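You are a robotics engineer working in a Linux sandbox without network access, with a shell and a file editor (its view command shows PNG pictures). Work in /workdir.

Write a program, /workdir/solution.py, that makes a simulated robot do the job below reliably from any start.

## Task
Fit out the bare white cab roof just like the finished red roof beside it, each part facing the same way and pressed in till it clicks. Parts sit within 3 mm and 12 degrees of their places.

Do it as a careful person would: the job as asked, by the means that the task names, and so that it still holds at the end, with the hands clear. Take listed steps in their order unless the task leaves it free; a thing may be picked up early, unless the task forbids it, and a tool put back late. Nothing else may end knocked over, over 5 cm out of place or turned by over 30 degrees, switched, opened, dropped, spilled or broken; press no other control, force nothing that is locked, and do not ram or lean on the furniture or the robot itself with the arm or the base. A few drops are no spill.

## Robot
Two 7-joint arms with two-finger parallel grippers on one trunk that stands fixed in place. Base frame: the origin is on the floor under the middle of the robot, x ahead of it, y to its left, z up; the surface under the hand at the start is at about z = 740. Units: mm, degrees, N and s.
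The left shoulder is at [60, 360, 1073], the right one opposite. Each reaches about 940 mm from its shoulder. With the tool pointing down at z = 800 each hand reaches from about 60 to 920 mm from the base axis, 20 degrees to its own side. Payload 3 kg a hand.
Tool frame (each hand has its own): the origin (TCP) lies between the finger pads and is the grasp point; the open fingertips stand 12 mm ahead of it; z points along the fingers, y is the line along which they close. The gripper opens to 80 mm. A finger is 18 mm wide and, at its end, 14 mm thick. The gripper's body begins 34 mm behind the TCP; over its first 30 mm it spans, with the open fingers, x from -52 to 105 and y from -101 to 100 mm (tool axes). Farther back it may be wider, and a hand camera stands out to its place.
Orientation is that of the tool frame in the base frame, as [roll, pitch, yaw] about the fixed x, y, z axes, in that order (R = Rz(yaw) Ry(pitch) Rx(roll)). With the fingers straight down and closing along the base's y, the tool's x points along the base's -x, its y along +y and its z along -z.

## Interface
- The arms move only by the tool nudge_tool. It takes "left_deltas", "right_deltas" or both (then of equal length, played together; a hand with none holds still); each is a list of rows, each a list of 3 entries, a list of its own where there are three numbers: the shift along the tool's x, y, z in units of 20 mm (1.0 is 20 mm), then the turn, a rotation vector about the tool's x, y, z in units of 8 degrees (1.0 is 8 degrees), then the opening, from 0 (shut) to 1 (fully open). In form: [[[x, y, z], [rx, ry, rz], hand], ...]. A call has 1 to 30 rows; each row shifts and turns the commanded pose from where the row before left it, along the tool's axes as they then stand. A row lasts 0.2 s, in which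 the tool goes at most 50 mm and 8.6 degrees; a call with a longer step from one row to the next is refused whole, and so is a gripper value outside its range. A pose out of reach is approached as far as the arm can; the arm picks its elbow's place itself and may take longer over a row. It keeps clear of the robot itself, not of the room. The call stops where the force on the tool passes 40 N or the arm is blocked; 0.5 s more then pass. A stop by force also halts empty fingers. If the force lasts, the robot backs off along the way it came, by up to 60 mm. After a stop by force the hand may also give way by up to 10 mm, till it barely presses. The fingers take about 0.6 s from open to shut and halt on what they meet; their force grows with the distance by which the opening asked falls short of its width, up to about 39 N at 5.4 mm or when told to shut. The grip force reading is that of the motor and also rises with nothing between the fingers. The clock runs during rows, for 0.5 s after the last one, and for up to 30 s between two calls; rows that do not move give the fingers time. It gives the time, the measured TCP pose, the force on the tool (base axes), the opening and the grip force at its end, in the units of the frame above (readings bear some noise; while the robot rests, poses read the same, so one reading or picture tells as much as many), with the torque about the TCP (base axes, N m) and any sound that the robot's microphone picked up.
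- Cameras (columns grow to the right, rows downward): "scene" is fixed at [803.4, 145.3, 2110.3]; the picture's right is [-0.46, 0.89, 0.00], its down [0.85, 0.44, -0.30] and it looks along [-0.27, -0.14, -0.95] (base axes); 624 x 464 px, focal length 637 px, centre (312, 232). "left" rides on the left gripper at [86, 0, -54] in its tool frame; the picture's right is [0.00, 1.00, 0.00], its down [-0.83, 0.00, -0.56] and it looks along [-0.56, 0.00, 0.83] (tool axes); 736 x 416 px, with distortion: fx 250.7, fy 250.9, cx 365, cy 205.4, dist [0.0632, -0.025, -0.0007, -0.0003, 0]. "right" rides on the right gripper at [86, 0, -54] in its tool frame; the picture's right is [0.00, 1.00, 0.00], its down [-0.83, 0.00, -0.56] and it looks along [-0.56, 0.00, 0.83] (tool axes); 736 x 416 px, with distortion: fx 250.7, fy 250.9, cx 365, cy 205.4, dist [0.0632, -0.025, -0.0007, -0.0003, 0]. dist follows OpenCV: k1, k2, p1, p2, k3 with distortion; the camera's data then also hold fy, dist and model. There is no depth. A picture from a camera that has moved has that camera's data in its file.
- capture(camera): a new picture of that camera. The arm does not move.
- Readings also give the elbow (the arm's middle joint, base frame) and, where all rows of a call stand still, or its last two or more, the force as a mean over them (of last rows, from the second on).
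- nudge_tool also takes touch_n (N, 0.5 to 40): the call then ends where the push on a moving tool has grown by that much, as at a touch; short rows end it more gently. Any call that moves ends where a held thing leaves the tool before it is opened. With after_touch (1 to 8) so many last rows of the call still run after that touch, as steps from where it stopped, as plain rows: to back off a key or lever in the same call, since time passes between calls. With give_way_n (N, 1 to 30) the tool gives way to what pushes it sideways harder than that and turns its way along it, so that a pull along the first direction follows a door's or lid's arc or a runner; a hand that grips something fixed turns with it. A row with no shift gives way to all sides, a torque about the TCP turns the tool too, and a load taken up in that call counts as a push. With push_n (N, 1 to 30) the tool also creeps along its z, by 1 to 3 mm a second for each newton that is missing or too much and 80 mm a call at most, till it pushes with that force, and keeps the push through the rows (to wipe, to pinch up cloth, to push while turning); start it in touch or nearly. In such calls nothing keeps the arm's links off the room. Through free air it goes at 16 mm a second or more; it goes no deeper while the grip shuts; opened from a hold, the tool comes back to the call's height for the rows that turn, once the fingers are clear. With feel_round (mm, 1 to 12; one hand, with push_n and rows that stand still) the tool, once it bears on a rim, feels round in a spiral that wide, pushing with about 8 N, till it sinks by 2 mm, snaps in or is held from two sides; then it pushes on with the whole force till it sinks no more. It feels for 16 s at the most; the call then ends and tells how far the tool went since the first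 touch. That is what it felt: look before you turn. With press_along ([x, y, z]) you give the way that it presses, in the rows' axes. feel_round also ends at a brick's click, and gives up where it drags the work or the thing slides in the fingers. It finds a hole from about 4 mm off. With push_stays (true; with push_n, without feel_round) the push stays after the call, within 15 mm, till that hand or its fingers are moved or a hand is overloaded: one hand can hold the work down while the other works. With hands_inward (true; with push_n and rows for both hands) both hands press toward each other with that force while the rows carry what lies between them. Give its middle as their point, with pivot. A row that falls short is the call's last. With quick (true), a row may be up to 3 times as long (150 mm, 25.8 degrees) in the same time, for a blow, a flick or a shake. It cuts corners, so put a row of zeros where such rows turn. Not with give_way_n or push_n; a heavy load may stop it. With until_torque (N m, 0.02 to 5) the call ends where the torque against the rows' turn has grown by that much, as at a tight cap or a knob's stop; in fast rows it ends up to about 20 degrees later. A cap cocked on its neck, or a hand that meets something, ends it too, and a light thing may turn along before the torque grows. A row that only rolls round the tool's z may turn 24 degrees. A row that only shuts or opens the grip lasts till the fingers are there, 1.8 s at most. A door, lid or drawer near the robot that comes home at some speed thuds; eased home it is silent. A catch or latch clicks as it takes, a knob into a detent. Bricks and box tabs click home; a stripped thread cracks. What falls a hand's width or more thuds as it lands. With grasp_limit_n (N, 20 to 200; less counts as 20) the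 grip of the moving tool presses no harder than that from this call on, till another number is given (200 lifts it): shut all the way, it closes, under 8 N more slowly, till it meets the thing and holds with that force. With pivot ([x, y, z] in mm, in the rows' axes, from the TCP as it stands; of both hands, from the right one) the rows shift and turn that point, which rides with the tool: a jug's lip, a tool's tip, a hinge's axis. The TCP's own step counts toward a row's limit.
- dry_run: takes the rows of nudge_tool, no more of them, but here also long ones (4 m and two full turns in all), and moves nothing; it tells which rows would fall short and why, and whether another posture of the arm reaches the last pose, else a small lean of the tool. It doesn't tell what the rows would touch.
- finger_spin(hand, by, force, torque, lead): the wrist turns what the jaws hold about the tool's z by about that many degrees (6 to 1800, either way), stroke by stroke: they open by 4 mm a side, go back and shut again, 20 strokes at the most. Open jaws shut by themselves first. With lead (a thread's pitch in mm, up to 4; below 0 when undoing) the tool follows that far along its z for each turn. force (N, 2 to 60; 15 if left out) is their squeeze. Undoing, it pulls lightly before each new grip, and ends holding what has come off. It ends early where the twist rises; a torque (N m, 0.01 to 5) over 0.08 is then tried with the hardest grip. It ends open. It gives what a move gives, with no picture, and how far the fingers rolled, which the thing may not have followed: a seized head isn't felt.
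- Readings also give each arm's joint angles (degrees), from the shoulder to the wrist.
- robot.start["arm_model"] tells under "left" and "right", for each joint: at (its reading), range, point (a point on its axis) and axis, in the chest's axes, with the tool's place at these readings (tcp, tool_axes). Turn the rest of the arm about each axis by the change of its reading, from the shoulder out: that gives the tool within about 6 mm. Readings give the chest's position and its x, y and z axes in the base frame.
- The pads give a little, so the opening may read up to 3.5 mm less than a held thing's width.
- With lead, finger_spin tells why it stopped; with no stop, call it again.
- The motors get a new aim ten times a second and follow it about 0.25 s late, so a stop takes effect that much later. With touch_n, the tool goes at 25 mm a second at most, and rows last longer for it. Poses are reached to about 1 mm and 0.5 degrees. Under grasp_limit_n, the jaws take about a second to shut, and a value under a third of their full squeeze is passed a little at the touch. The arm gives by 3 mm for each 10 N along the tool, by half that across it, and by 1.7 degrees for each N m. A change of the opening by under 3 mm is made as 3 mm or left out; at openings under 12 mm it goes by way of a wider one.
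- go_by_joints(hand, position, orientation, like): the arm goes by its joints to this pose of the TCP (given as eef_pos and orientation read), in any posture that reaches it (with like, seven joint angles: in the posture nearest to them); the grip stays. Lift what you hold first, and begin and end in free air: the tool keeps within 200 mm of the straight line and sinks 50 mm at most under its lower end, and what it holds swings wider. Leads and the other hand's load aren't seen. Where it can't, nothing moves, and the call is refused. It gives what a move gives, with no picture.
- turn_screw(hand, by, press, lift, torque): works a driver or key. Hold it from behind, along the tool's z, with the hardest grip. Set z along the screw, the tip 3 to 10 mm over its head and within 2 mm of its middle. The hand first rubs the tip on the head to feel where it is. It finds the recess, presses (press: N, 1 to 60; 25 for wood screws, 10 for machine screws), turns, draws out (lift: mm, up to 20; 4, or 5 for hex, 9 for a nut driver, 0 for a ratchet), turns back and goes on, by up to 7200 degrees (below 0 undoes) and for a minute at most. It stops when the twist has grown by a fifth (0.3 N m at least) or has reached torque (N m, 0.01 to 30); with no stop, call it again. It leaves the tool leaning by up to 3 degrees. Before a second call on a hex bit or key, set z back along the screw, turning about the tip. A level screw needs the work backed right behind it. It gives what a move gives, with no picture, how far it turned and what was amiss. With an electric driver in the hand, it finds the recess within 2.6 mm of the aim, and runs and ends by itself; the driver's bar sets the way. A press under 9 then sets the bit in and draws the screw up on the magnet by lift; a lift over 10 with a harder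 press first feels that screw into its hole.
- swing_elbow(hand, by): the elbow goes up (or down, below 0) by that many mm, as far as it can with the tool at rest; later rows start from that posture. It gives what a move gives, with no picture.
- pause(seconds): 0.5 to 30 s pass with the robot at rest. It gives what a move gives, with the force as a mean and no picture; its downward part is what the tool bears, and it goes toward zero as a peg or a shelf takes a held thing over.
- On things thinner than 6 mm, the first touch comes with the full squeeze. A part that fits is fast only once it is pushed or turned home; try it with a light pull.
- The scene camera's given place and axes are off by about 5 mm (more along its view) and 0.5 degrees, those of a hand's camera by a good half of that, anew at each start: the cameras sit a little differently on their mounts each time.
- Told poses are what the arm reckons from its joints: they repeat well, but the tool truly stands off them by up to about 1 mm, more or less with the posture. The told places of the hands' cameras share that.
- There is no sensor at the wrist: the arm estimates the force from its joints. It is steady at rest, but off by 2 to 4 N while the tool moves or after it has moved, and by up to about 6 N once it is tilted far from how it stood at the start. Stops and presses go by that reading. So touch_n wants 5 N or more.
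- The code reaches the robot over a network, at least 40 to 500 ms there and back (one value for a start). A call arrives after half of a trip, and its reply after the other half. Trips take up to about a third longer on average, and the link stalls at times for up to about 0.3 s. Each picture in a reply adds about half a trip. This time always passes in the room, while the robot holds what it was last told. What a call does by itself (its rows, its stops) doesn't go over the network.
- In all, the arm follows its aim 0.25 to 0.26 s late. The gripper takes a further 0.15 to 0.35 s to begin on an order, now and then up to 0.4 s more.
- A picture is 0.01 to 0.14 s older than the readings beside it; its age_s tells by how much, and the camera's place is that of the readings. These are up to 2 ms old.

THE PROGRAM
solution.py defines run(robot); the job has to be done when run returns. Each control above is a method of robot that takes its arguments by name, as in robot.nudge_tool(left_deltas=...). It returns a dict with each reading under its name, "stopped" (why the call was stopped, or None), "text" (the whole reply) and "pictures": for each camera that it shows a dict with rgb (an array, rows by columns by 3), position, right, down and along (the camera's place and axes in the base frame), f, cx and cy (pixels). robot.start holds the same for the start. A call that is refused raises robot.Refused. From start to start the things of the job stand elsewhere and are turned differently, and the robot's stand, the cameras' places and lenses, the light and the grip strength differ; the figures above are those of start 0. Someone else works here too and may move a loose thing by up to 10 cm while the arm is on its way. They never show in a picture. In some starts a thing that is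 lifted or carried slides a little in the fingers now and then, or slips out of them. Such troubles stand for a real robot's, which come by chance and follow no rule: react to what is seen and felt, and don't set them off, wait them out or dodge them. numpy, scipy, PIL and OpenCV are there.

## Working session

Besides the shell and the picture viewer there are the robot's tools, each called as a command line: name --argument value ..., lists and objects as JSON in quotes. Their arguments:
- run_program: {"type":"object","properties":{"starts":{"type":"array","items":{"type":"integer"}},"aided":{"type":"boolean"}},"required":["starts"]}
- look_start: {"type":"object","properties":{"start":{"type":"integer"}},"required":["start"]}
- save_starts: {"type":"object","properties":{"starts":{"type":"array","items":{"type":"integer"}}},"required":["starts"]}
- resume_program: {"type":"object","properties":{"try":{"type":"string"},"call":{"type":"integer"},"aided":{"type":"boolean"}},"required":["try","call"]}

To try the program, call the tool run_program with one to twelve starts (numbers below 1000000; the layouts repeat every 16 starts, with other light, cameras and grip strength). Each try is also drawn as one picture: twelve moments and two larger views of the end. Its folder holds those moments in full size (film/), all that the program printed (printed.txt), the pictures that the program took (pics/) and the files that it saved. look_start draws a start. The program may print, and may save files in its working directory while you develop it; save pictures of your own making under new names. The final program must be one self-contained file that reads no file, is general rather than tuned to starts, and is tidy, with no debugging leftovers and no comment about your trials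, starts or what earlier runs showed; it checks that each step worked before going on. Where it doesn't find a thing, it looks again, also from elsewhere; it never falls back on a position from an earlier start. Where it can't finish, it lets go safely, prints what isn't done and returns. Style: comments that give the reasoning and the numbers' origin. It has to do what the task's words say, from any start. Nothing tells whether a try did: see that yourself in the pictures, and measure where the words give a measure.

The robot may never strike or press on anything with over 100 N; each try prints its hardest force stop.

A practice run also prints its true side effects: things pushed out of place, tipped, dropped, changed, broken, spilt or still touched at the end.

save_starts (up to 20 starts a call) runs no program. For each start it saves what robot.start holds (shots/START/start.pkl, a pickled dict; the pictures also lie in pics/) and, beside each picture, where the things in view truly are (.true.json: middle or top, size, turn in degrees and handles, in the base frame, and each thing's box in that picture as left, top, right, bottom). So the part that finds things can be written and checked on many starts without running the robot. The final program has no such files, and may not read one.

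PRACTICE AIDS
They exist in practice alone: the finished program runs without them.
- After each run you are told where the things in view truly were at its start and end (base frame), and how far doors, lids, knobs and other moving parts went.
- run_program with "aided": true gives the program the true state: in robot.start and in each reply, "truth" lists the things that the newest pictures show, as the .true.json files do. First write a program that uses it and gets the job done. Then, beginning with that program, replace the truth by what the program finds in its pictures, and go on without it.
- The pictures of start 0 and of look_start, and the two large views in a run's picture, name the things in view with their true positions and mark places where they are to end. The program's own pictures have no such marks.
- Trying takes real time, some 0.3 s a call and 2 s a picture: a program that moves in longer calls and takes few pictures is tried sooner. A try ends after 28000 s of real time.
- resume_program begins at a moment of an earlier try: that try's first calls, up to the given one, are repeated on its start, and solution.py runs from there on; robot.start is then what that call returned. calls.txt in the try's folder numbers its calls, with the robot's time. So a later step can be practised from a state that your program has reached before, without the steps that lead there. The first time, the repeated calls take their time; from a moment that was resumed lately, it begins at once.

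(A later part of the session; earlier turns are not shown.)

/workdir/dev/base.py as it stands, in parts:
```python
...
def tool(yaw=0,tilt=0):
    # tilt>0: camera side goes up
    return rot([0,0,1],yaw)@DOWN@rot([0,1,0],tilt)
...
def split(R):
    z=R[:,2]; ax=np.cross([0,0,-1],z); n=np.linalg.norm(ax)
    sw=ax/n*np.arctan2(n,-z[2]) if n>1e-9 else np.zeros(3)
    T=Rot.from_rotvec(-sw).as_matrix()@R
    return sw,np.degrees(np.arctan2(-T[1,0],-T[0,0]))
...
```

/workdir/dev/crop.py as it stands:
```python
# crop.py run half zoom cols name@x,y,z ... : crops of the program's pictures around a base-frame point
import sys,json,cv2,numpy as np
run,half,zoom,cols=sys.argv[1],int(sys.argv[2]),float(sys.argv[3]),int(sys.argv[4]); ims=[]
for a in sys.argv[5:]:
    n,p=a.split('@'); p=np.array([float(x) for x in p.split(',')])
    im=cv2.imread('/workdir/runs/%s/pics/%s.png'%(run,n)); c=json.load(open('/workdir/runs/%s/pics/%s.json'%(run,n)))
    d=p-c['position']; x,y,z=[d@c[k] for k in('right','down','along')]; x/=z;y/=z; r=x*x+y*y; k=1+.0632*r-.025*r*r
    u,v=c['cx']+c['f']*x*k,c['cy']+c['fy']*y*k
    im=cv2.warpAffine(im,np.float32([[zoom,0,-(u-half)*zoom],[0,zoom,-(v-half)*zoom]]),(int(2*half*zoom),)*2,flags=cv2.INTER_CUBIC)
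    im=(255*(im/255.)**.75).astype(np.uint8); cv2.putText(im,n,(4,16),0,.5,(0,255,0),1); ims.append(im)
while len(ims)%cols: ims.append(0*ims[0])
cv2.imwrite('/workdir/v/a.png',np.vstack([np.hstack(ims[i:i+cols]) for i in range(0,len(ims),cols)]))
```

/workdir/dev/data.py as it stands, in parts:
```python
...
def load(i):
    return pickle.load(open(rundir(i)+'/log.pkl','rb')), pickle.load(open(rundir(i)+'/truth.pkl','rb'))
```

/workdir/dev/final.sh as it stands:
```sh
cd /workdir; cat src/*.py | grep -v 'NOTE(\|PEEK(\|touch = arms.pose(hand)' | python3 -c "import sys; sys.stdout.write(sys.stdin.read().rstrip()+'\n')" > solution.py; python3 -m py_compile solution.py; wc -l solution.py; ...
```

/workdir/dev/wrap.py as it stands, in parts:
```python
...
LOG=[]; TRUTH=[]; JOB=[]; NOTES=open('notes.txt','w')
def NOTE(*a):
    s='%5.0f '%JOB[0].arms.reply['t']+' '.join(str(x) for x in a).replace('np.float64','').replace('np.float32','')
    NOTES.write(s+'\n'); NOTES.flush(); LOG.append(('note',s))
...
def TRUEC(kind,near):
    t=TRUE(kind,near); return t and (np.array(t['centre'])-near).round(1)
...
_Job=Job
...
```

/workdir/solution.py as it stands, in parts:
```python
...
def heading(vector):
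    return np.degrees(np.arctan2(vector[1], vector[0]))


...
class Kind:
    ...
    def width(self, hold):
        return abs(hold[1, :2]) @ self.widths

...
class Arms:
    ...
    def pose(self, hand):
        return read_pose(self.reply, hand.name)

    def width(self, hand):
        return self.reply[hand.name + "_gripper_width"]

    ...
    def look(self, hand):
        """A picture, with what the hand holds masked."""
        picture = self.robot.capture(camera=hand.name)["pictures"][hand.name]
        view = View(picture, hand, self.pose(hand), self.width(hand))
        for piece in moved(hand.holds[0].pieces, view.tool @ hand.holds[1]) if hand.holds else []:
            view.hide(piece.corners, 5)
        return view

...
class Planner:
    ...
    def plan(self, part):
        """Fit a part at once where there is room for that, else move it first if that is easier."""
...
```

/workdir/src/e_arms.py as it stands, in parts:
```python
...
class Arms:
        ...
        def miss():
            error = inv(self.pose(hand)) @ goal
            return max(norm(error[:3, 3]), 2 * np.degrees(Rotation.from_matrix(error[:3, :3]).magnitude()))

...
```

run_program --starts '[107,108,111,112,113,114,115,119]'

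```text
start 107: the program ran to its end; ended at 920 s after 485 calls; force stops 0; side effects: none; picture: runs/019_start107/film.png
truly, at the start (base frame, mm): bare cab roof middle [570.0, 60.0, 760.0], turned 0.0 degrees; spot lamp middle [666.0, 194.0, 746.0], turned 40.0 degrees; spot lamp middle [503.0, 288.0, 746.0], turned 27.0 degrees; spot lamp middle [598.0, 195.0, 746.0], turned 163.0 degrees; spot lamp middle [697.0, 285.0, 746.0], turned 175.0 degrees; long air horn middle [536.0, -168.0, 747.0], turned 156.0 degrees; short air horn middle [609.0, -148.0, 747.0], turned 115.0 degrees; beacon middle [478.0, 253.0, 748.0], turned -178.0 degrees; beacon middle [557.0, 213.0, 748.0], turned -86.0 degrees; roof cooler middle [646.0, -225.0, 751.0], turned -63.0 degrees; aerial middle [635.0, -115.0, 793.0], turned -90.0 degrees; lamp block middle [597.0, 274.0, 749.0], turned -89.0 degrees; finished cab roof middle [621.0, 440.0, 799.0], turned -90.0 degrees; horn block middle [595.0, -87.0, 749.0], turned -90.0 degrees; loading ramp middle [770.0, 377.0, 746.0], turned -90.0 degrees; model skip middle [780.0, -295.0, 763.0], turned 0.0 degrees
truly, at the end (base frame, mm): bare cab roof middle [566.0, 59.0, 760.0], turned 1.0 degrees; spot lamp middle [516.0, 24.0, 787.0], turned 1.0 degrees; spot lamp middle [584.0, 25.0, 787.0], turned 2.0 degrees; spot lamp middle [550.0, 25.0, 787.0], turned 1.0 degrees; spot lamp middle [618.0, 26.0, 787.0], turned 2.0 degrees; long air horn middle [515.0, 74.0, 785.0], turned 1.0 degrees; short air horn middle [617.0, 84.0, 785.0], turned 1.0 degrees; beacon middle [633.0, 132.0, 787.0], turned -163.0 degrees; beacon middle [497.0, 129.0, 787.0], turned 166.0 degrees; roof cooler middle [566.0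, 81.0, 784.0], turned 1.0 degrees; aerial middle [582.0, 131.0, 815.0], turned -81.0 degrees; finished cab roof middle [621.0, 440.0, 799.0], turned -90.0 degrees; lamp block middle [597.0, 274.0, 749.0], turned -89.0 degrees; near cab door middle [475.0, -845.0, 899.0], turned to 0.0 degrees (shut 0.0, open 80.0); spare wheel middle [770.0, -545.0, 751.0], turned -90.0 degrees; loading ramp middle [770.0, 377.0, 746.0], turned -90.0 degrees
truly, parts that move: near cab door turns from 0 (shut) to 80 (open) degrees: 0 at the start, 0 to 0 on the way, 0 at the end
All parts have clicked in.

start 108: the program ran to its end; ended at 892 s after 472 calls; force stops 0; side effects: none; picture: runs/019_start108/film.png
truly, at the start (base frame, mm): bare cab roof middle [663.0, 39.0, 760.0], turned -89.0 degrees; spot lamp middle [757.0, 240.0, 746.0], turned -162.0 degrees; spot lamp middle [553.0, -171.0, 746.0], turned 150.0 degrees; spot lamp middle [739.0, 172.0, 746.0], turned 58.0 degrees; spot lamp middle [543.0, 127.0, 746.0], turned -81.0 degrees; long air horn middle [609.0, -234.0, 747.0], turned -75.0 degrees; short air horn middle [729.0, -127.0, 761.0], turned -12.0 degrees; beacon middle [508.0, 3.0, 748.0], turned 151.0 degrees; beacon middle [678.0, 259.0, 748.0], turned -171.0 degrees; roof cooler middle [681.0, -286.0, 751.0], turned 126.0 degrees; aerial middle [718.0, -169.0, 793.0], turned -102.0 degrees; finished cab roof middle [649.0, 373.0, 799.0], turned -98.0 degrees; lamp block middle [629.0, 207.0, 749.0], turned -98.0 degrees; horn block middle [685.0, -133.0, 749.0], turned -102.0 degrees; loading ramp middle [820.0, 327.0, 746.0], turned -90.0 degrees; model skip middle [830.0, -345.0, 763.0], turned 0.0 degrees
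truly, at the end (base frame, mm): bare cab roof middle [661.0, 38.0, 760.0], turned -88.0 degrees; spot lamp middle [626.0, 88.0, 787.0], turned -88.0 degrees; spot lamp middle [627.0, 54.0, 787.0], turned -88.0 degrees; spot lamp middle [628.0, 20.0, 787.0], turned -88.0 degrees; spot lamp middle [629.0, -14.0, 787.0], turned -89.0 degrees; long air horn middle [676.0, 90.0, 785.0], turned -89.0 degrees; short air horn middle [687.0, -12.0, 785.0], turned -88.0 degrees; beacon middle [731.0, 108.0, 787.0], turned 32.0 degrees; beacon middle [735.0, -28.0, 787.0], turned 166.0 degrees; roof cooler middle [683.0, 39.0, 784.0], turned 91.0 degrees; aerial middle [733.0, 23.0, 815.0], turned -59.0 degrees; finished cab roof middle [649.0, 373.0, 799.0], turned -98.0 degrees; lamp block middle [629.0, 208.0, 749.0], turned -97.0 degrees; near cab door middle [525.0, -895.0, 899.0], turned to 0.0 degrees (shut 0.0, open 80.0)
truly, parts that move: near cab door turns from 0 (shut) to 80 (open) degrees: 0 at the start, 0 to 0 on the way, 0 at the end
All parts have clicked in.

start 111: the program ran to its end; ended at 1050 s after 499 calls; force stops 0; side effects: none; picture: runs/019_start111/film.png
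truly, at the start (base frame, mm): bare cab roof middle [409.0, 2.0, 760.0], turned -92.0 degrees; spot lamp middle [535.0, 140.0, 746.0], turned 4.0 degrees; spot lamp middle [332.0, 181.0, 746.0], turned 27.0 degrees; spot lamp middle [328.0, 129.0, 746.0], turned 157.0 degrees; spot lamp middle [344.0, -145.0, 746.0], turned -8.0 degrees; long air horn middle [316.0, -211.0, 747.0], turned -128.0 degrees; short air horn middle [555.0, 37.0, 747.0], turned -165.0 degrees; beacon middle [410.0, 227.0, 748.0], turned 27.0 degrees; beacon middle [491.0, 213.0, 748.0], turned 103.0 degrees; roof cooler middle [476.0, -307.0, 751.0], turned -78.0 degrees; aerial middle [488.0, -201.0, 793.0], turned -82.0 degrees; yellow duster middle [722.0, -244.0, 740.0], its own corners [[623.0, -140.0, 741.0], [617.0, -338.0, 741.0], [816.0, -344.0, 742.0], [822.0, -147.0, 741.0]], 100% lying open; paint brush middle [714.0, -109.0, 745.0], turned 5.0 degrees; stray screw middle [580.0, -45.0, 742.0], turned -35.0 degrees; horn block middle [445.0, -178.0, 749.0], turned -82.0 degrees; paint stirrer middle [741.0, -66.0, 744.0], turned -10.0 degrees
truly, at the end (base frame, mm): bare cab roof middle [408.0, 2.0, 760.0], turned -92.0 degrees; spot lamp middle [375.0, 54.0, 787.0], turned -92.0 degrees; spot lamp middle [373.0, -14.0, 787.0], turned -92.0 degrees; spot lamp middle [374.0, 20.0, 787.0], turned -92.0 degrees; spot lamp middle [372.0, -48.0, 787.0], turned -92.0 degrees; long air horn middle [425.0, 52.0, 785.0], turned -92.0 degrees; short air horn middle [430.0, -50.0, 785.0], turned -92.0 degrees; beacon middle [481.0, 67.0, 787.0], turned 103.0 degrees; beacon middle [476.0, -69.0, 787.0], turned -137.0 degrees; roof cooler middle [429.0, 1.0, 784.0], turned -92.0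 degrees; aerial middle [478.0, -18.0, 815.0], turned -81.0 degrees; finished cab roof middle [442.0, 332.0, 799.0], turned -93.0 degrees; model skip middle [630.0, -395.0, 763.0], turned 0.0 degrees; spare wheel middle [620.0, -645.0, 751.0], turned -90.0 degrees; model timber middle [685.0, -538.0, 747.0], turned -85.0 degrees; model timber middle [710.0, -475.0, 747.0], turned -104.0 degrees
All parts have clicked in.

start 112: the program ran to its end; ended at 997 s after 519 calls; force stops 0; side effects: none; picture: runs/019_start112/film.png
truly, at the start (base frame, mm): bare cab roof middle [556.0, -79.0, 760.0], turned -87.0 degrees; spot lamp middle [436.0, 48.0, 746.0], turned -29.0 degrees; spot lamp middle [432.0, -131.0, 746.0], turned 163.0 degrees; spot lamp middle [446.0, 101.0, 746.0], turned -154.0 degrees; spot lamp middle [497.0, 46.0, 746.0], turned -103.0 degrees; long air horn middle [630.0, -315.0, 747.0], turned 84.0 degrees; short air horn middle [426.0, -178.0, 747.0], turned -51.0 degrees; beacon middle [584.0, 93.0, 765.0], turned -168.0 degrees; beacon middle [627.0, 163.0, 748.0], turned 95.0 degrees; roof cooler middle [640.0, -213.0, 751.0], turned 69.0 degrees; aerial middle [577.0, -261.0, 793.0], turned -89.0 degrees; horn block middle [536.0, -234.0, 749.0], turned -89.0 degrees; finished cab roof middle [553.0, 288.0, 799.0], turned -86.0 degrees; lamp block middle [545.0, 108.0, 749.0], turned -90.0 degrees; loading ramp middle [720.0, 227.0, 746.0], turned -90.0 degrees; plywood bracket blank middle [825.0, 155.0, 742.0], turned -103.0 degrees
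truly, at the end (base frame, mm): bare cab roof middle [557.0, -77.0, 760.0], turned -87.0 degrees; spot lamp middle [526.0, -130.0, 787.0], turned -87.0 degrees; spot lamp middle [522.0, -62.0, 787.0], turned -87.0 degrees; spot lamp middle [524.0, -96.0, 787.0], turned -87.0 degrees; spot lamp middle [520.0, -28.0, 787.0], turned -86.0 degrees; long air horn middle [570.0, -25.0, 785.0], turned -87.0 degrees; short air horn middle [584.0, -126.0, 785.0], turned -86.0 degrees; beacon middle [624.0, -5.0, 787.0], turned 156.0 degrees; beacon middle [632.0, -140.0, 787.0], turned 153.0 degrees; roof cooler middle [578.0, -76.0, 784.0], turned 93.0 degrees; aerial middle [629.0, -90.0, 815.0], turned -83.0 degrees; finished cab roof middle [553.0, 288.0, 799.0], turned -86.0 degrees; horn block middle [536.0, -234.0, 749.0], turned -89.0 degrees; model skip middle [730.0, -445.0, 763.0], turned 0.0 degrees; spare wheel middle [720.0, -695.0, 751.0], turned -90.0 degrees; model timber middle [785.0, -588.0, 747.0], turned -85.0 degrees
All parts have clicked in.

start 113: the program ran to its end; ended at 1092 s after 536 calls; force stops 0; side effects: none; picture: runs/019_start113/film.png
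truly, at the start (base frame, mm): bare cab roof middle [610.0, 81.0, 760.0], turned -82.0 degrees; spot lamp middle [478.0, 54.0, 746.0], turned 15.0 degrees; spot lamp middle [670.0, 222.0, 746.0], turned 0.0 degrees; spot lamp middle [482.0, 108.0, 746.0], turned -170.0 degrees; spot lamp middle [496.0, 227.0, 746.0], turned -92.0 degrees; long air horn middle [546.0, -150.0, 747.0], turned 122.0 degrees; short air horn middle [469.0, 9.0, 747.0], turned 110.0 degrees; beacon middle [679.0, 264.0, 748.0], turned 128.0 degrees; beacon middle [503.0, 267.0, 748.0], turned -125.0 degrees; roof cooler middle [681.0, -213.0, 751.0], turned -34.0 degrees; aerial middle [634.0, -114.0, 793.0], turned -84.0 degrees; horn block middle [591.0, -90.0, 749.0], turned -84.0 degrees; finished cab roof middle [598.0, 425.0, 799.0], turned -94.0 degrees; lamp block middle [595.0, 258.0, 749.0], turned -90.0 degrees; loading ramp middle [770.0, 377.0, 746.0], turned -90.0 degrees
truly, at the end (base frame, mm): bare cab roof middle [609.0, 77.0, 760.0], turned -82.0 degrees; spot lamp middle [583.0, 22.0, 787.0], turned -82.0 degrees; spot lamp middle [578.0, 55.0, 787.0], turned -81.0 degrees; spot lamp middle [573.0, 89.0, 787.0], turned -82.0 degrees; spot lamp middle [568.0, 123.0, 787.0], turned -81.0 degrees; long air horn middle [617.0, 130.0, 785.0], turned -82.0 degrees; short air horn middle [640.0, 30.0, 785.0], turned -82.0 degrees; beacon middle [690.0, 21.0, 787.0], turned 173.0 degrees; beacon middle [670.0, 155.0, 787.0], turned 129.0 degrees; roof cooler middle [630.0, 80.0, 784.0], turned -82.0 degrees; aerial middle [682.0, 71.0, 815.0], turned -69.0 degrees; finished cab roof middle [598.0, 425.0, 799.0], turned -94.0 degrees; lamp block middle [595.0, 258.0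, 749.0], turned -90.0 degrees; near cab door middle [475.0, -845.0, 899.0], turned to 0.0 degrees (shut 0.0, open 80.0); spare wheel middle [770.0, -545.0, 751.0], turned -90.0 degrees; loading ramp middle [770.0, 377.0, 746.0], turned -90.0 degrees
truly, parts that move: near cab door turns from 0 (shut) to 80 (open) degrees: 0 at the start, 0 to 0 on the way, 0 at the end
All parts have clicked in.

start 114: the program ran to its end; ended at 1202 s after 570 calls; force stops 0; side effects: none; picture: runs/019_start114/film.png
truly, at the start (base frame, mm): bare cab roof middle [648.0, 90.0, 760.0], turned -90.0 degrees; spot lamp middle [649.0, 201.0, 746.0], turned 38.0 degrees; spot lamp middle [512.0, 203.0, 746.0], turned -173.0 degrees; spot lamp middle [749.0, 197.0, 746.0], turned -1.0 degrees; spot lamp middle [745.0, 252.0, 746.0], turned -16.0 degrees; long air horn middle [628.0, -202.0, 747.0], turned 105.0 degrees; short air horn middle [688.0, -124.0, 747.0], turned 172.0 degrees; beacon middle [521.0, 343.0, 748.0], turned 130.0 degrees; beacon middle [512.0, 8.0, 748.0], turned -156.0 degrees; roof cooler middle [742.0, -52.0, 751.0], turned 150.0 degrees; aerial middle [641.0, -98.0, 793.0], turned -86.0 degrees; horn block middle [600.0, -72.0, 749.0], turned -86.0 degrees; lamp block middle [645.0, 258.0, 749.0], turned -90.0 degrees; model skip middle [830.0, -295.0, 763.0], turned 0.0 degrees; finished cab roof middle [648.0, 428.0, 799.0], turned -87.0 degrees; yellow duster middle [923.0, -144.0, 740.0], its own corners [[823.0, -40.0, 741.0], [817.0, -238.0, 741.0], [1016.0, -244.0, 742.0], [1022.0, -47.0, 741.0]], 100% lying open
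truly, at the end (base frame, mm): bare cab roof middle [645.0, 89.0, 760.0], turned -91.0 degrees; spot lamp middle [610.0, 39.0, 787.0], turned -91.0 degrees; spot lamp middle [611.0, 107.0, 787.0], turned -91.0 degrees; spot lamp middle [611.0, 73.0, 787.0], turned -91.0 degrees; spot lamp middle [612.0, 141.0, 787.0], turned -91.0 degrees; long air horn middle [662.0, 140.0, 785.0], turned -91.0 degrees; short air horn middle [668.0, 38.0, 785.0], turned -90.0 degrees; beacon middle [717.0, 156.0, 787.0], turned 29.0 degrees; beacon middle [715.0, 20.0, 787.0], turned 164.0 degrees; roof cooler middle [666.0, 89.0, 784.0], turned 89.0 degrees; aerial middle [716.0, 71.0, 815.0], turned -77.0 degrees; finished cab roof middle [648.0, 428.0, 799.0], turned -87.0 degrees; lamp block middle [649.0, 266.0, 749.0], turned -85.0 degrees; near cab door middle [525.0, -845.0, 899.0], turned to 0.0 degrees (shut 0.0, open 80.0)
truly, parts that move: near cab door turns from 0 (shut) to 80 (open) degrees: 0 at the start, 0 to 0 on the way, 0 at the end
the yellow lamp slipped out of the left hand
All parts have clicked in.

start 115: the program ran to its end; ended at 895 s after 476 calls; force stops 0; side effects: none; picture: runs/019_start115/film.png
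truly, at the start (base frame, mm): bare cab roof middle [458.0, -13.0, 760.0], turned -89.0 degrees; spot lamp middle [301.0, 30.0, 746.0], turned 52.0 degrees; spot lamp middle [315.0, 251.0, 746.0], turned 94.0 degrees; spot lamp middle [344.0, -91.0, 746.0], turned 171.0 degrees; spot lamp middle [355.0, 103.0, 746.0], turned 128.0 degrees; long air horn middle [560.0, -259.0, 747.0], turned 68.0 degrees; short air horn middle [461.0, -265.0, 747.0], turned -168.0 degrees; beacon middle [550.0, 172.0, 748.0], turned -47.0 degrees; beacon middle [310.0, 106.0, 748.0], turned 174.0 degrees; roof cooler middle [363.0, -276.0, 751.0], turned -154.0 degrees; aerial middle [479.0, -201.0, 793.0], turned -94.0 degrees; horn block middle [441.0, -169.0, 749.0], turned -94.0 degrees; model skip middle [630.0, -395.0, 763.0], turned 0.0 degrees; loading ramp middle [620.0, 277.0, 746.0], turned -90.0 degrees; yellow duster middle [722.0, -244.0, 740.0], its own corners [[623.0, -140.0, 741.0], [617.0, -338.0, 741.0], [816.0, -344.0, 742.0], [822.0, -147.0, 741.0]], 100% lying open; stray screw middle [564.0, 143.0, 742.0], turned -111.0 degrees
truly, at the end (base frame, mm): bare cab roof middle [460.0, -17.0, 760.0], turned -92.0 degrees; spot lamp middle [428.0, 35.0, 787.0], turned -92.0 degrees; spot lamp middle [425.0, -33.0, 787.0], turned -92.0 degrees; spot lamp middle [426.0, 1.0, 787.0], turned -92.0 degrees; spot lamp middle [424.0, -67.0, 787.0], turned -92.0 degrees; long air horn middle [478.0, 33.0, 785.0], turned -92.0 degrees; short air horn middle [482.0, -69.0, 785.0], turned -92.0 degrees; beacon middle [534.0, 48.0, 787.0], turned 165.0 degrees; beacon middle [528.0, -88.0, 787.0], turned -166.0 degrees; roof cooler middle [481.0, -18.0, 784.0], turned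 -92.0 degrees; aerial middle [530.0, -37.0, 815.0], turned -94.0 degrees; finished cab roof middle [444.0, 343.0, 799.0], turned -92.0 degrees; model skip middle [630.0, -395.0, 763.0], turned 0.0 degrees; spare wheel middle [620.0, -645.0, 751.0], turned -90.0 degrees; model timber middle [685.0, -538.0, 747.0], turned -85.0 degrees; loading ramp middle [620.0, 277.0, 746.0], turned -90.0 degrees
All parts have clicked in.

start 119: the program ran to its end; ended at 1262 s after 599 calls; force stops 0; side effects: none; picture: runs/019_start119/film.png
truly, at the start (base frame, mm): bare cab roof middle [598.0, 90.0, 760.0], turned -90.0 degrees; spot lamp middle [550.0, 322.0, 746.0], turned 78.0 degrees; spot lamp middle [505.0, 258.0, 746.0], turned -50.0 degrees; spot lamp middle [502.0, 362.0, 746.0], turned -8.0 degrees; spot lamp middle [618.0, 202.0, 746.0], turned -126.0 degrees; long air horn middle [478.0, 167.0, 747.0], turned -142.0 degrees; short air horn middle [559.0, -198.0, 747.0], turned -145.0 degrees; beacon middle [675.0, 236.0, 748.0], turned 170.0 degrees; beacon middle [462.0, 89.0, 748.0], turned 135.0 degrees; roof cooler middle [497.0, -58.0, 751.0], turned -167.0 degrees; aerial middle [671.0, -142.0, 793.0], turned -87.0 degrees; lamp block middle [595.0, 258.0, 749.0], turned -90.0 degrees; horn block middle [630.0, -116.0, 749.0], turned -87.0 degrees; finished cab roof middle [615.0, 441.0, 799.0], turned -89.0 degrees; model skip middle [780.0, -295.0, 763.0], turned 0.0 degrees; yellow duster middle [873.0, -144.0, 740.0], its own corners [[773.0, -40.0, 741.0], [767.0, -238.0, 741.0], [966.0, -244.0, 742.0], [972.0, -47.0, 741.0]], 100% lying open
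truly, at the end (base frame, mm): bare cab roof middle [596.0, 90.0, 760.0], turned -90.0 degrees; spot lamp middle [562.0, 141.0, 787.0], turned -90.0 degrees; spot lamp middle [562.0, 73.0, 787.0], turned -90.0 degrees; spot lamp middle [562.0, 107.0, 787.0], turned -90.0 degrees; spot lamp middle [562.0, 39.0, 787.0], turned -90.0 degrees; long air horn middle [612.0, 141.0, 785.0], turned -90.0 degrees; short air horn middle [620.0, 39.0, 785.0], turned -90.0 degrees; beacon middle [667.0, 22.0, 787.0], turned -105.0 degrees; beacon middle [668.0, 158.0, 787.0], turned 30.0 degrees; roof cooler middle [617.0, 90.0, 784.0], turned -90.0 degrees; aerial middle [667.0, 73.0, 815.0], turned -42.0 degrees; finished cab roof middle [615.0, 441.0, 799.0], turned -89.0 degrees; lamp block middle [595.0, 259.0, 749.0], turned -90.0 degrees; near cab door middle [475.0, -845.0, 899.0], turned to 0.0 degrees (shut 0.0, open 80.0); spare wheel middle [770.0, -545.0, 751.0], turned -90.0 degrees; loading ramp middle [770.0, 377.0, 746.0], turned -90.0 degrees
truly, parts that move: near cab door turns from 0 (shut) to 80 (open) degrees: 0 at the start, 0 to 0 on the way, 0 at the end
the fingers did not close on the beacon as they should
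All parts have clicked in.
```

```bash
cd /workdir
cat > dev/ends.py <<'EOF'
# red roof (first close view) beside white roof (first of the last two views) for each run folder
import sys,glob,cv2,numpy as np
t=[]
for d in sys.argv[1:]:
    fs=[f for f in sorted(glob.glob('/workdir/runs/%s/pics/*.png'%d),key=lambda f:int(f.split('/')[-1].split('_')[0])) if not f.split('/')[-1].startswith('000')]
    ims=[cv2.resize(cv2.imread(f)[50:310,225:505],None,fx=1.15,fy=1.15,interpolation=cv2.INTER_CUBIC) for f in (fs[22],fs[-2])]
    cv2.putText(ims[0],d,(4,18),0,0.6,(0,255,0),2); t.append(np.hstack(ims))
if len(t)%2: t.append(0*t[0])
cv2.imwrite('/workdir/v/a.png',np.vstack([np.hstack(t[i:i+2]) for i in range(0,len(t),2)]))
EOF
python3 dev/ends.py 019_start{107,108,111,112,113,114,115,119}
```

```text
(no output)
```

View /workdir/v/a.png

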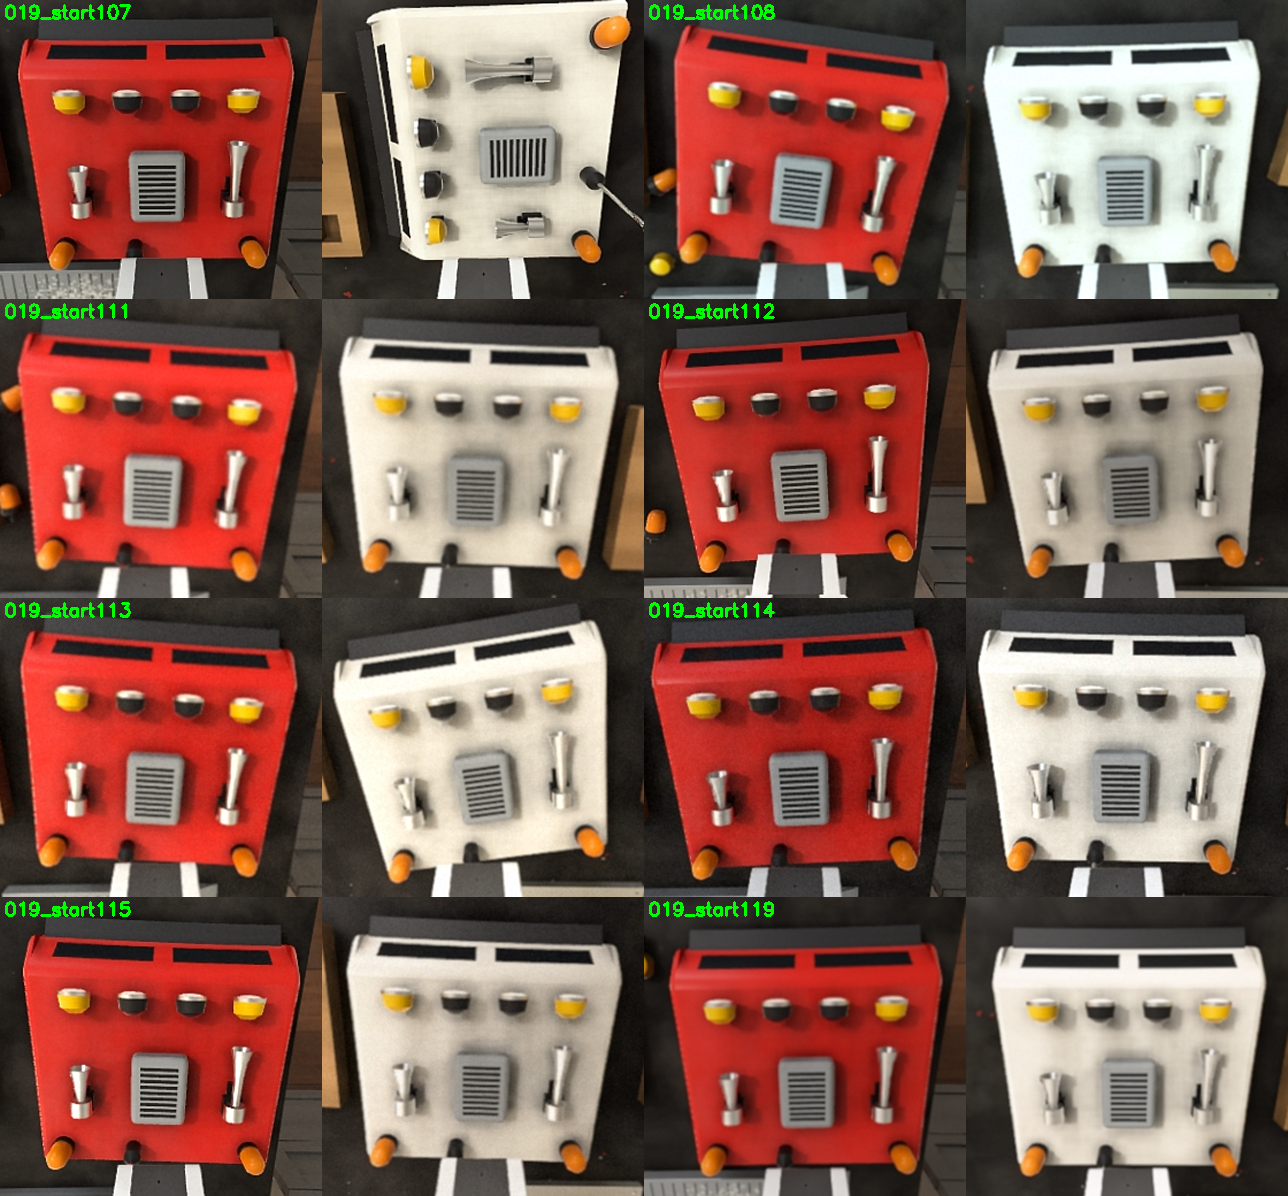

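```bash
cd /workdir && cat > dev/pl.py <<'EOF'
import glob,json,sys
fs=sorted(glob.glob('/workdir/runs/%s/pics/*.json'%sys.argv[1]),key=lambda f:int(f.split('/')[-1].split('_')[0]))
o=[]
for f in fs[26:]:
    p=[round(x) for x in json.load(open(f))['position']]
    o.append('%s%s'%(f.split('/')[-1][:-5].replace('_left','L').replace('_right','R'),'' if abs(p[2]-980)<3 else str(p).replace(' ','')))
print(' '.join(o))
EOF
python3 dev/pl.py 019_start119; echo; python3 dev/pl.py 019_start114
```

```text
068L[617,491,970] 074L[729,235,874] 079L[678,286,874] 084L[676,183,874] 099L 100R 102L 103R 105L 106R 108L 109R 112L 113R 115L 116R 121L[744,202,875] 125L[673,222,874] 130L[699,126,874] 149L[684,283,892] 153L[613,302,893] 157L[594,232,892] 177R[668,-64,966] 188R[410,89,874] 192R[461,38,875] 196R[513,89,875] 218L[610,217,966] 229L[664,176,874] 234L[576,176,874] 249L[683,283,892] 254L[613,302,893] 258L[594,233,892] 274L[683,283,892] 278L[613,302,892] 282L[595,232,892] 301R[563,-47,962] 313L[524,191,874] 317L[454,209,874] 321L[435,139,874] 341R[545,140,965] 353L[549,-59,875] 357L[499,-9,874] 361L[446,-60,874] 372L[534,86,961] 381L[551,282,874] 385L[481,301,874] 390L[462,231,874] 404L[683,283,893] 408L[614,302,892] 413L[595,231,892] 432R[563,-14,962] 443L[595,347,875] 447L[525,366,874] 452L[507,296,874] 468L[683,282,893] 473L[613,301,892] 477L[594,232,893] 498R[563,54,962] 512L[547,386,873] 516L[478,406,874] 520L[458,335,873] 536L[683,283,892] 540L[613,301,892] 544L[594,231,892] 566R[564,20,962] 578R[514,-172,874] 582R[532,-242,874] 586R[602,-224,875] 604L[548,36,964] 612L[545,36,964] 622R[627,-117,893] 626R[645,-186,892] 630R[715,-168,892] 638R[666,-14,993] 649L[547,88,969] 651L[598,138,971]

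068L[647,480,970] 074L[701,202,874] 079L[605,177,874] 092L 093R 095L 096R 098L 099R 102L 103R 105L 106R 108L 109R 114L[629,222,875] 118L[559,240,874] 123L[541,172,874] 139L[735,297,892] 144L[666,315,892] 148L[646,246,892] 170R[611,-49,962] 183L[790,280,874] 187L[719,299,875] 192L[700,229,874] 214R[611,54,962] 227L[793,223,874] 232L[723,243,874] 236L[705,173,874] 254R[612,-14,962] 268L[562,10,874] 272L[511,62,874] 276L[460,10,875] 292L[735,297,892] 296L[664,315,893] 300L[647,246,892] 320R[716,-65,965] 331R[693,-28,874] 335R[706,-102,874] 339R[785,-78,875] 348R[667,2,961] 357R[460,203,875] 361R[510,152,874] 366R[561,203,874] 388L[611,194,962] 399R[661,-79,874] 404R[661,-169,874] 408R[732,-98,875] 425R[505,-75,892] 429R[556,-126,892] 433R[608,-76,892] 453L[593,40,965] 463L[565,371,874] 468L[495,390,874] 472L[476,319,874] 488R[505,-76,893] 492R[556,-126,892] 496R[607,-75,892] 517L[657,220,964] 529R[582,-177,875] 533R[602,-246,875] 537R[672,-228,874] 552R[505,-74,893] 556R[556,-126,892] 560R[607,-75,892] 582L[594,143,964] 592L[692,-95,892] 596L[641,-44,891] 600L[588,-94,891] 611L[717,159,992] 619L[594,91,969] 621L[646,141,970]
```

```bash
cd /workdir && python3 dev/crop.py 019_start119 100 1.6 4 074_left@675,236,748 079_left@675,236,748 084_left@675,236,748 109_right@690,200,748 106_right@690,200,748 108_left@690,200,748 115_left@690,200,748 121_left@698,178,748 >/dev/null; cp v/a.png v/b.png; python3 dev/crop.py 019_start114 100 1.6 4 074_left@649,201,746 079_left@649,201,746 105_left@620,200,746 114_left@590,195,746; python3 -c "
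import cv2,numpy as np
cv2.imwrite('/workdir/v/a.png',np.vstack([cv2.imread('/workdir/v/b.png'),cv2.imread('/workdir/v/a.png')]))"; sed -n 60,100p runs/019_start119/calls.txt | awk '{printf "%s:%s%s ", $1,$2,($4=="capture"?"c":"")}'; echo; sed -n 60,95p runs/019_start114/calls.txt | awk '{printf "%s:%s%s ", $1,$2,($4=="capture"?"c":"")}'
```

```text
60:122.6c 61:124.1 62:127.2 63:128.5 64:128.7c 65:130.1 66:135.3 67:136.6 68:136.8c 69:145.9 70:149.2 71:150.7 72:151.8 73:152.8 74:155.9 75:157.6 76:159.5 77:161.2 78:164.0 79:166.5 80:166.7c 81:167.1c 82:168.7 83:168.8c 84:169.1c 85:170.9 86:171.0c 87:171.3c 88:173.1 89:173.3c 90:173.6c 91:175.3 92:175.5c 93:175.8c 94:177.5 95:177.7c 96:177.9c 97:180.7 98:215.4 99:216.7 100:216.9c 
60:120.4c 61:121.8 62:127.9 63:129.3 64:129.5c 65:137.1 66:141.0 67:142.5 68:145.6 69:147.1 70:149.3 71:151.0 72:154.1 73:156.6 74:156.8c 75:157.1c 76:158.8 77:159.0c 78:159.3c 79:161.0 80:161.2c 81:161.4c 82:163.2 83:163.4c 84:163.7c 85:165.5 86:165.7c 87:165.9c 88:167.6 89:167.8c 90:168.1c 91:171.1 92:205.8 93:207.1 94:207.3c 95:208.7 
```

View /workdir/v/a.png

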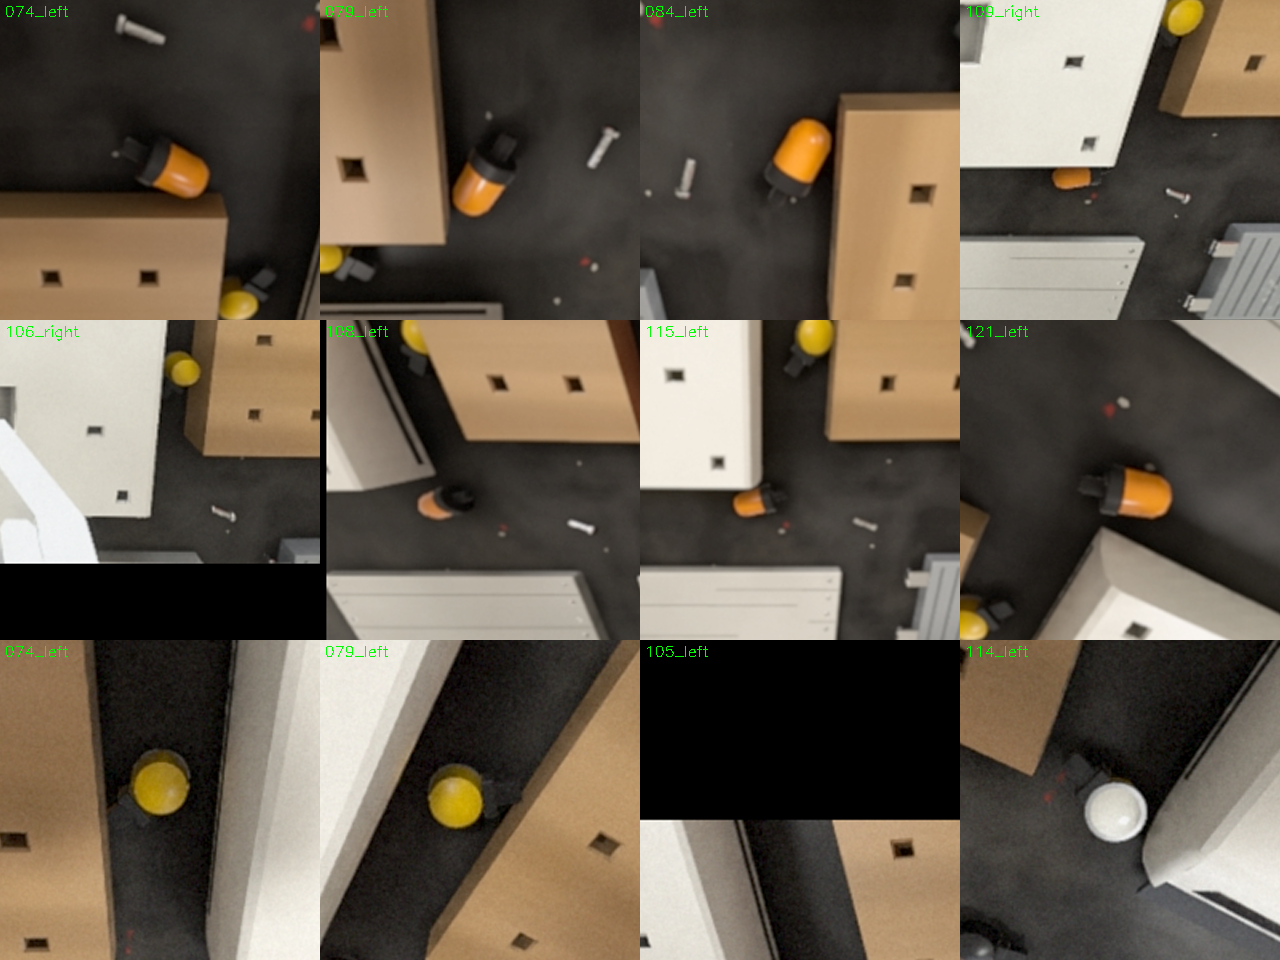

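```bash
cd /workdir && cat dev/mk.sh; grep -n "NOTE(\|PEEK(" src/*.py | cut -c1-220
```

```text
# usage: mk.sh [drops] [p] [seed]
cd /workdir; (cat src/*.py; echo; echo; echo "DROPS=${1:-0}; DROP_P=${2:-0}; SEED=${3:-0}; TMAX=${4:-9999}; NODROP=['cooler']"; cat dev/wrap.py) > solution.py; python3 -m py_compile solution.py
src/f_scene.py:76:        NOTE("socket", place, sorted([(round(float(score((kind, facing))), 2), kind.name, facing) for kind in KINDS if kind.socket == sort for facing in {0, 180} - set(kind.alike[1:])], reverse=True)[:2
src/h_job.py:80:        NOTE("check roof", round(fit.score, 2), (inv(scene.white) @ fit.pose)[:2, 3].round(1))
src/h_job.py:102:        NOTE("stock", [(p.kind.name, p.middle.round().tolist(), round(p.score, 2), TRUEC(p.kind, p.middle)) for p in scene.loose if scene.troubles[p.kind] or p.score < 0.22])
src/h_job.py:110:        NOTE("follow roof", round(fit.score, 2), fit.pose[:2, 3], heading(fit.pose[:3, 0]), [t for t in TRUTH if t["name"].startswith("bare")])
src/h_job.py:123:                NOTE("roof moved", (inv(scene.white) @ roof)[:2, 3].round(2), round(heading((inv(scene.white) @ roof)[:3, 0]), 2))
src/h_job.py:136:        if fit: NOTE("inspect", kind.name, len(views), round(fit.score, 2), part.middle.round(), (apply(fit.pose, kind.middle)-part.middle).round(1), 'down', -fit.pose[2, :3], 'err', TRUEC(kind, apply(fi
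src/h_job.py:155:        NOTE("pick", part.kind.name, hand.name, "short %.1f width %.1f/%.1f room %.1f" % (short, arms.width(hand), grasp.width, grasp.room))
src/h_job.py:184:        PEEK("far", taker, giver)
src/h_job.py:186:        NOTE("joints", np.round(arms.reply["left_joint angles"]).tolist(), np.round(arms.reply["right_joint angles"]).tolist())
src/h_job.py:189:        NOTE("hand over short %.1f width %.1f/%.1f" % (short, arms.width(taker), width))
src/h_job.py:196:        PEEK("after", giver, taker)
src/h_job.py:214:                PEEK("hover", hand, hand)
src/h_job.py:222:                NOTE("press", kind.name, (touch - goal)[:3, 3].round(1), (arms.pose(hand) - goal)[:3, 3].round(1), arms.clicked, (arms.reply["stopped"] or '')[29:60], "w %.1f" % arms.width(hand))
src/h_job.py:242:            NOTE("plan", type(plan).__name__, plan.picker.name, "%.1f" % plan.room)
src/h_job.py:288:                NOTE("TROUBLE in recover", trouble)
src/h_job.py:317:                NOTE("TROUBLE", trouble)
```

```bash
cd /workdir && cat >> dev/wrap.py <<'EOF'
_pick=_Job.pick
def pick(s,part,plan):
    g=plan.grasp; p=inv(g.held)
    NOTE('grasp',type(plan).__name__,part.kind.name,'tcp in part',p[:3,3].round(1),'jaw axis in part',p[:3,1].round(2),'tool z',g.tool[:3,2].round(2),'open %.1f'%g.opening,'yaw %.0f'%heading(g.tool[:3,1]))
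    if not isinstance(plan,Moving): return _pick(s,part,plan)
    A=s.arms; sj=A.set_jaws
    def set_jaws(hand,opening):
        if opening==0: LOG.append(('note','peek before shut')); A.look(hand); NOTE('  before shut',TRUEC(part.kind,part.middle),'F',np.round(A.reply[hand.name+'_ft_force'],1),'off',(A.pose(hand)-g.tool)[:3,3].round(1))
        sj(hand,opening)
        if opening==0: LOG.append(('note','peek after shut')); TRUTH[:]=[]; A.look(hand); NOTE('  after shut',TRUEC(part.kind,part.middle),'F',np.round(A.reply[hand.name+'_ft_force'],1),'w %.1f'%A.width(hand))
    A.set_jaws=set_jaws
    try: _pick(s,part,plan)
    finally: del A.set_jaws
_Job.pick=pick
EOF
bash dev/mk.sh 0 0 0 215
```

```text
(no output)
```

run_program --starts '[114,119]' --aided true

```text
start 114: the program ran to its end; ended at 216 s after 103 calls; force stops 0; side effects: cr spot0 is still touched; picture: runs/020_start114/film.png
truly, at the start (base frame, mm): bare cab roof middle [648.0, 90.0, 760.0], turned -90.0 degrees; spot lamp middle [649.0, 201.0, 746.0], turned 38.0 degrees; spot lamp middle [512.0, 203.0, 746.0], turned -173.0 degrees; spot lamp middle [749.0, 197.0, 746.0], turned -1.0 degrees; spot lamp middle [745.0, 252.0, 746.0], turned -16.0 degrees; long air horn middle [628.0, -202.0, 747.0], turned 105.0 degrees; short air horn middle [688.0, -124.0, 747.0], turned 172.0 degrees; beacon middle [521.0, 343.0, 748.0], turned 130.0 degrees; beacon middle [512.0, 8.0, 748.0], turned -156.0 degrees; roof cooler middle [742.0, -52.0, 751.0], turned 150.0 degrees; aerial middle [641.0, -98.0, 793.0], turned -86.0 degrees; horn block middle [600.0, -72.0, 749.0], turned -86.0 degrees; lamp block middle [645.0, 258.0, 749.0], turned -90.0 degrees; model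 skip middle [830.0, -295.0, 763.0], turned 0.0 degrees; finished cab roof middle [648.0, 428.0, 799.0], turned -87.0 degrees; yellow duster middle [923.0, -144.0, 740.0], its own corners [[823.0, -40.0, 741.0], [817.0, -238.0, 741.0], [1016.0, -244.0, 742.0], [1022.0, -47.0, 741.0]], 100% lying open
truly, at the end (base frame, mm): bare cab roof middle [648.0, 90.0, 760.0], turned -90.0 degrees; spot lamp middle [620.0, 14.0, 963.0], turned -180.0 degrees; spot lamp middle [512.0, 203.0, 746.0], turned -173.0 degrees; spot lamp middle [749.0, 197.0, 746.0], turned -1.0 degrees; spot lamp middle [745.0, 252.0, 746.0], turned -16.0 degrees; long air horn middle [628.0, -202.0, 747.0], turned 105.0 degrees; short air horn middle [688.0, -124.0, 747.0], turned 172.0 degrees; beacon middle [521.0, 343.0, 748.0], turned 130.0 degrees; beacon middle [512.0, 8.0, 748.0], turned -156.0 degrees; roof cooler middle [742.0, -52.0, 751.0], turned 150.0 degrees; aerial middle [641.0, -98.0, 793.0], turned -86.0 degrees; horn block middle [600.0, -72.0, 749.0], turned -86.0 degrees; lamp block middle [645.0, 259.0, 749.0], turned -90.0 degrees; spare floor panel middle [845.0, 150.0, 744.0], turned -90.0 degrees; paint brush middle [914.0, -9.0, 745.0], turned 5.0 degrees; paint stirrer middle [941.0, 34.0, 744.0], turned -10.0 degrees
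File "solution.py", line 1739, in nudge_tool
    if A.reply['t']>TMAX: raise RuntimeError('dev time limit')
                          ^^^^^^^^^^^^^^^^^^^^^^^^^^^^^^^^^^^^
RuntimeError: dev time limit

fitted 0 t 215 cpu 65

start 119: the program ran to its end; ended at 218 s after 107 calls; force stops 0; side effects: cr beacon0 is still touched; picture: runs/020_start119/film.png
truly, at the start (base frame, mm): bare cab roof middle [598.0, 90.0, 760.0], turned -90.0 degrees; spot lamp middle [550.0, 322.0, 746.0], turned 78.0 degrees; spot lamp middle [505.0, 258.0, 746.0], turned -50.0 degrees; spot lamp middle [502.0, 362.0, 746.0], turned -8.0 degrees; spot lamp middle [618.0, 202.0, 746.0], turned -126.0 degrees; long air horn middle [478.0, 167.0, 747.0], turned -142.0 degrees; short air horn middle [559.0, -198.0, 747.0], turned -145.0 degrees; beacon middle [675.0, 236.0, 748.0], turned 170.0 degrees; beacon middle [462.0, 89.0, 748.0], turned 135.0 degrees; roof cooler middle [497.0, -58.0, 751.0], turned -167.0 degrees; aerial middle [671.0, -142.0, 793.0], turned -87.0 degrees; lamp block middle [595.0, 258.0, 749.0], turned -90.0 degrees; horn block middle [630.0, -116.0, 749.0], turned -87.0 degrees; finished cab roof middle [615.0, 441.0, 799.0], turned -89.0 degrees; model skip middle [780.0, -295.0, 763.0], turned 0.0 degrees; yellow duster middle [873.0, -144.0, 740.0], its own corners [[773.0, -40.0, 741.0], [767.0, -238.0, 741.0], [966.0, -244.0, 742.0], [972.0, -47.0, 741.0]], 100% lying open
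truly, at the end (base frame, mm): bare cab roof middle [598.0, 90.0, 760.0], turned -90.0 degrees; spot lamp middle [550.0, 322.0, 746.0], turned 78.0 degrees; spot lamp middle [505.0, 258.0, 746.0], turned -50.0 degrees; spot lamp middle [502.0, 362.0, 746.0], turned -8.0 degrees; spot lamp middle [618.0, 202.0, 746.0], turned -126.0 degrees; long air horn middle [478.0, 167.0, 747.0], turned -142.0 degrees; short air horn middle [559.0, -198.0, 747.0], turned -145.0 degrees; beacon middle [599.0, -13.0, 964.0], turned 108.0 degrees; beacon middle [462.0, 89.0, 748.0], turned 135.0 degrees; roof cooler middle [497.0, -58.0, 751.0], turned -167.0 degrees; aerial middle [671.0, -142.0, 793.0], turned -87.0 degrees; horn block middle [630.0, -116.0, 749.0], turned -87.0 degrees; stray screw middle [730.0, 55.0, 742.0], turned -35.0 degrees; spare floor panel middle [795.0, 150.0, 744.0], turned -90.0 degrees; lamp block middle [595.0, 258.0, 749.0], turned -90.0 degrees; stray screw middle [714.0, 243.0, 742.0], turned -111.0 degrees
File "solution.py", line 1739, in nudge_tool
    if A.reply['t']>TMAX: raise RuntimeError('dev time limit')
                          ^^^^^^^^^^^^^^^^^^^^^^^^^^^^^^^^^^^^
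RuntimeError: dev time limit

fitted 0 t 218 cpu 82
```

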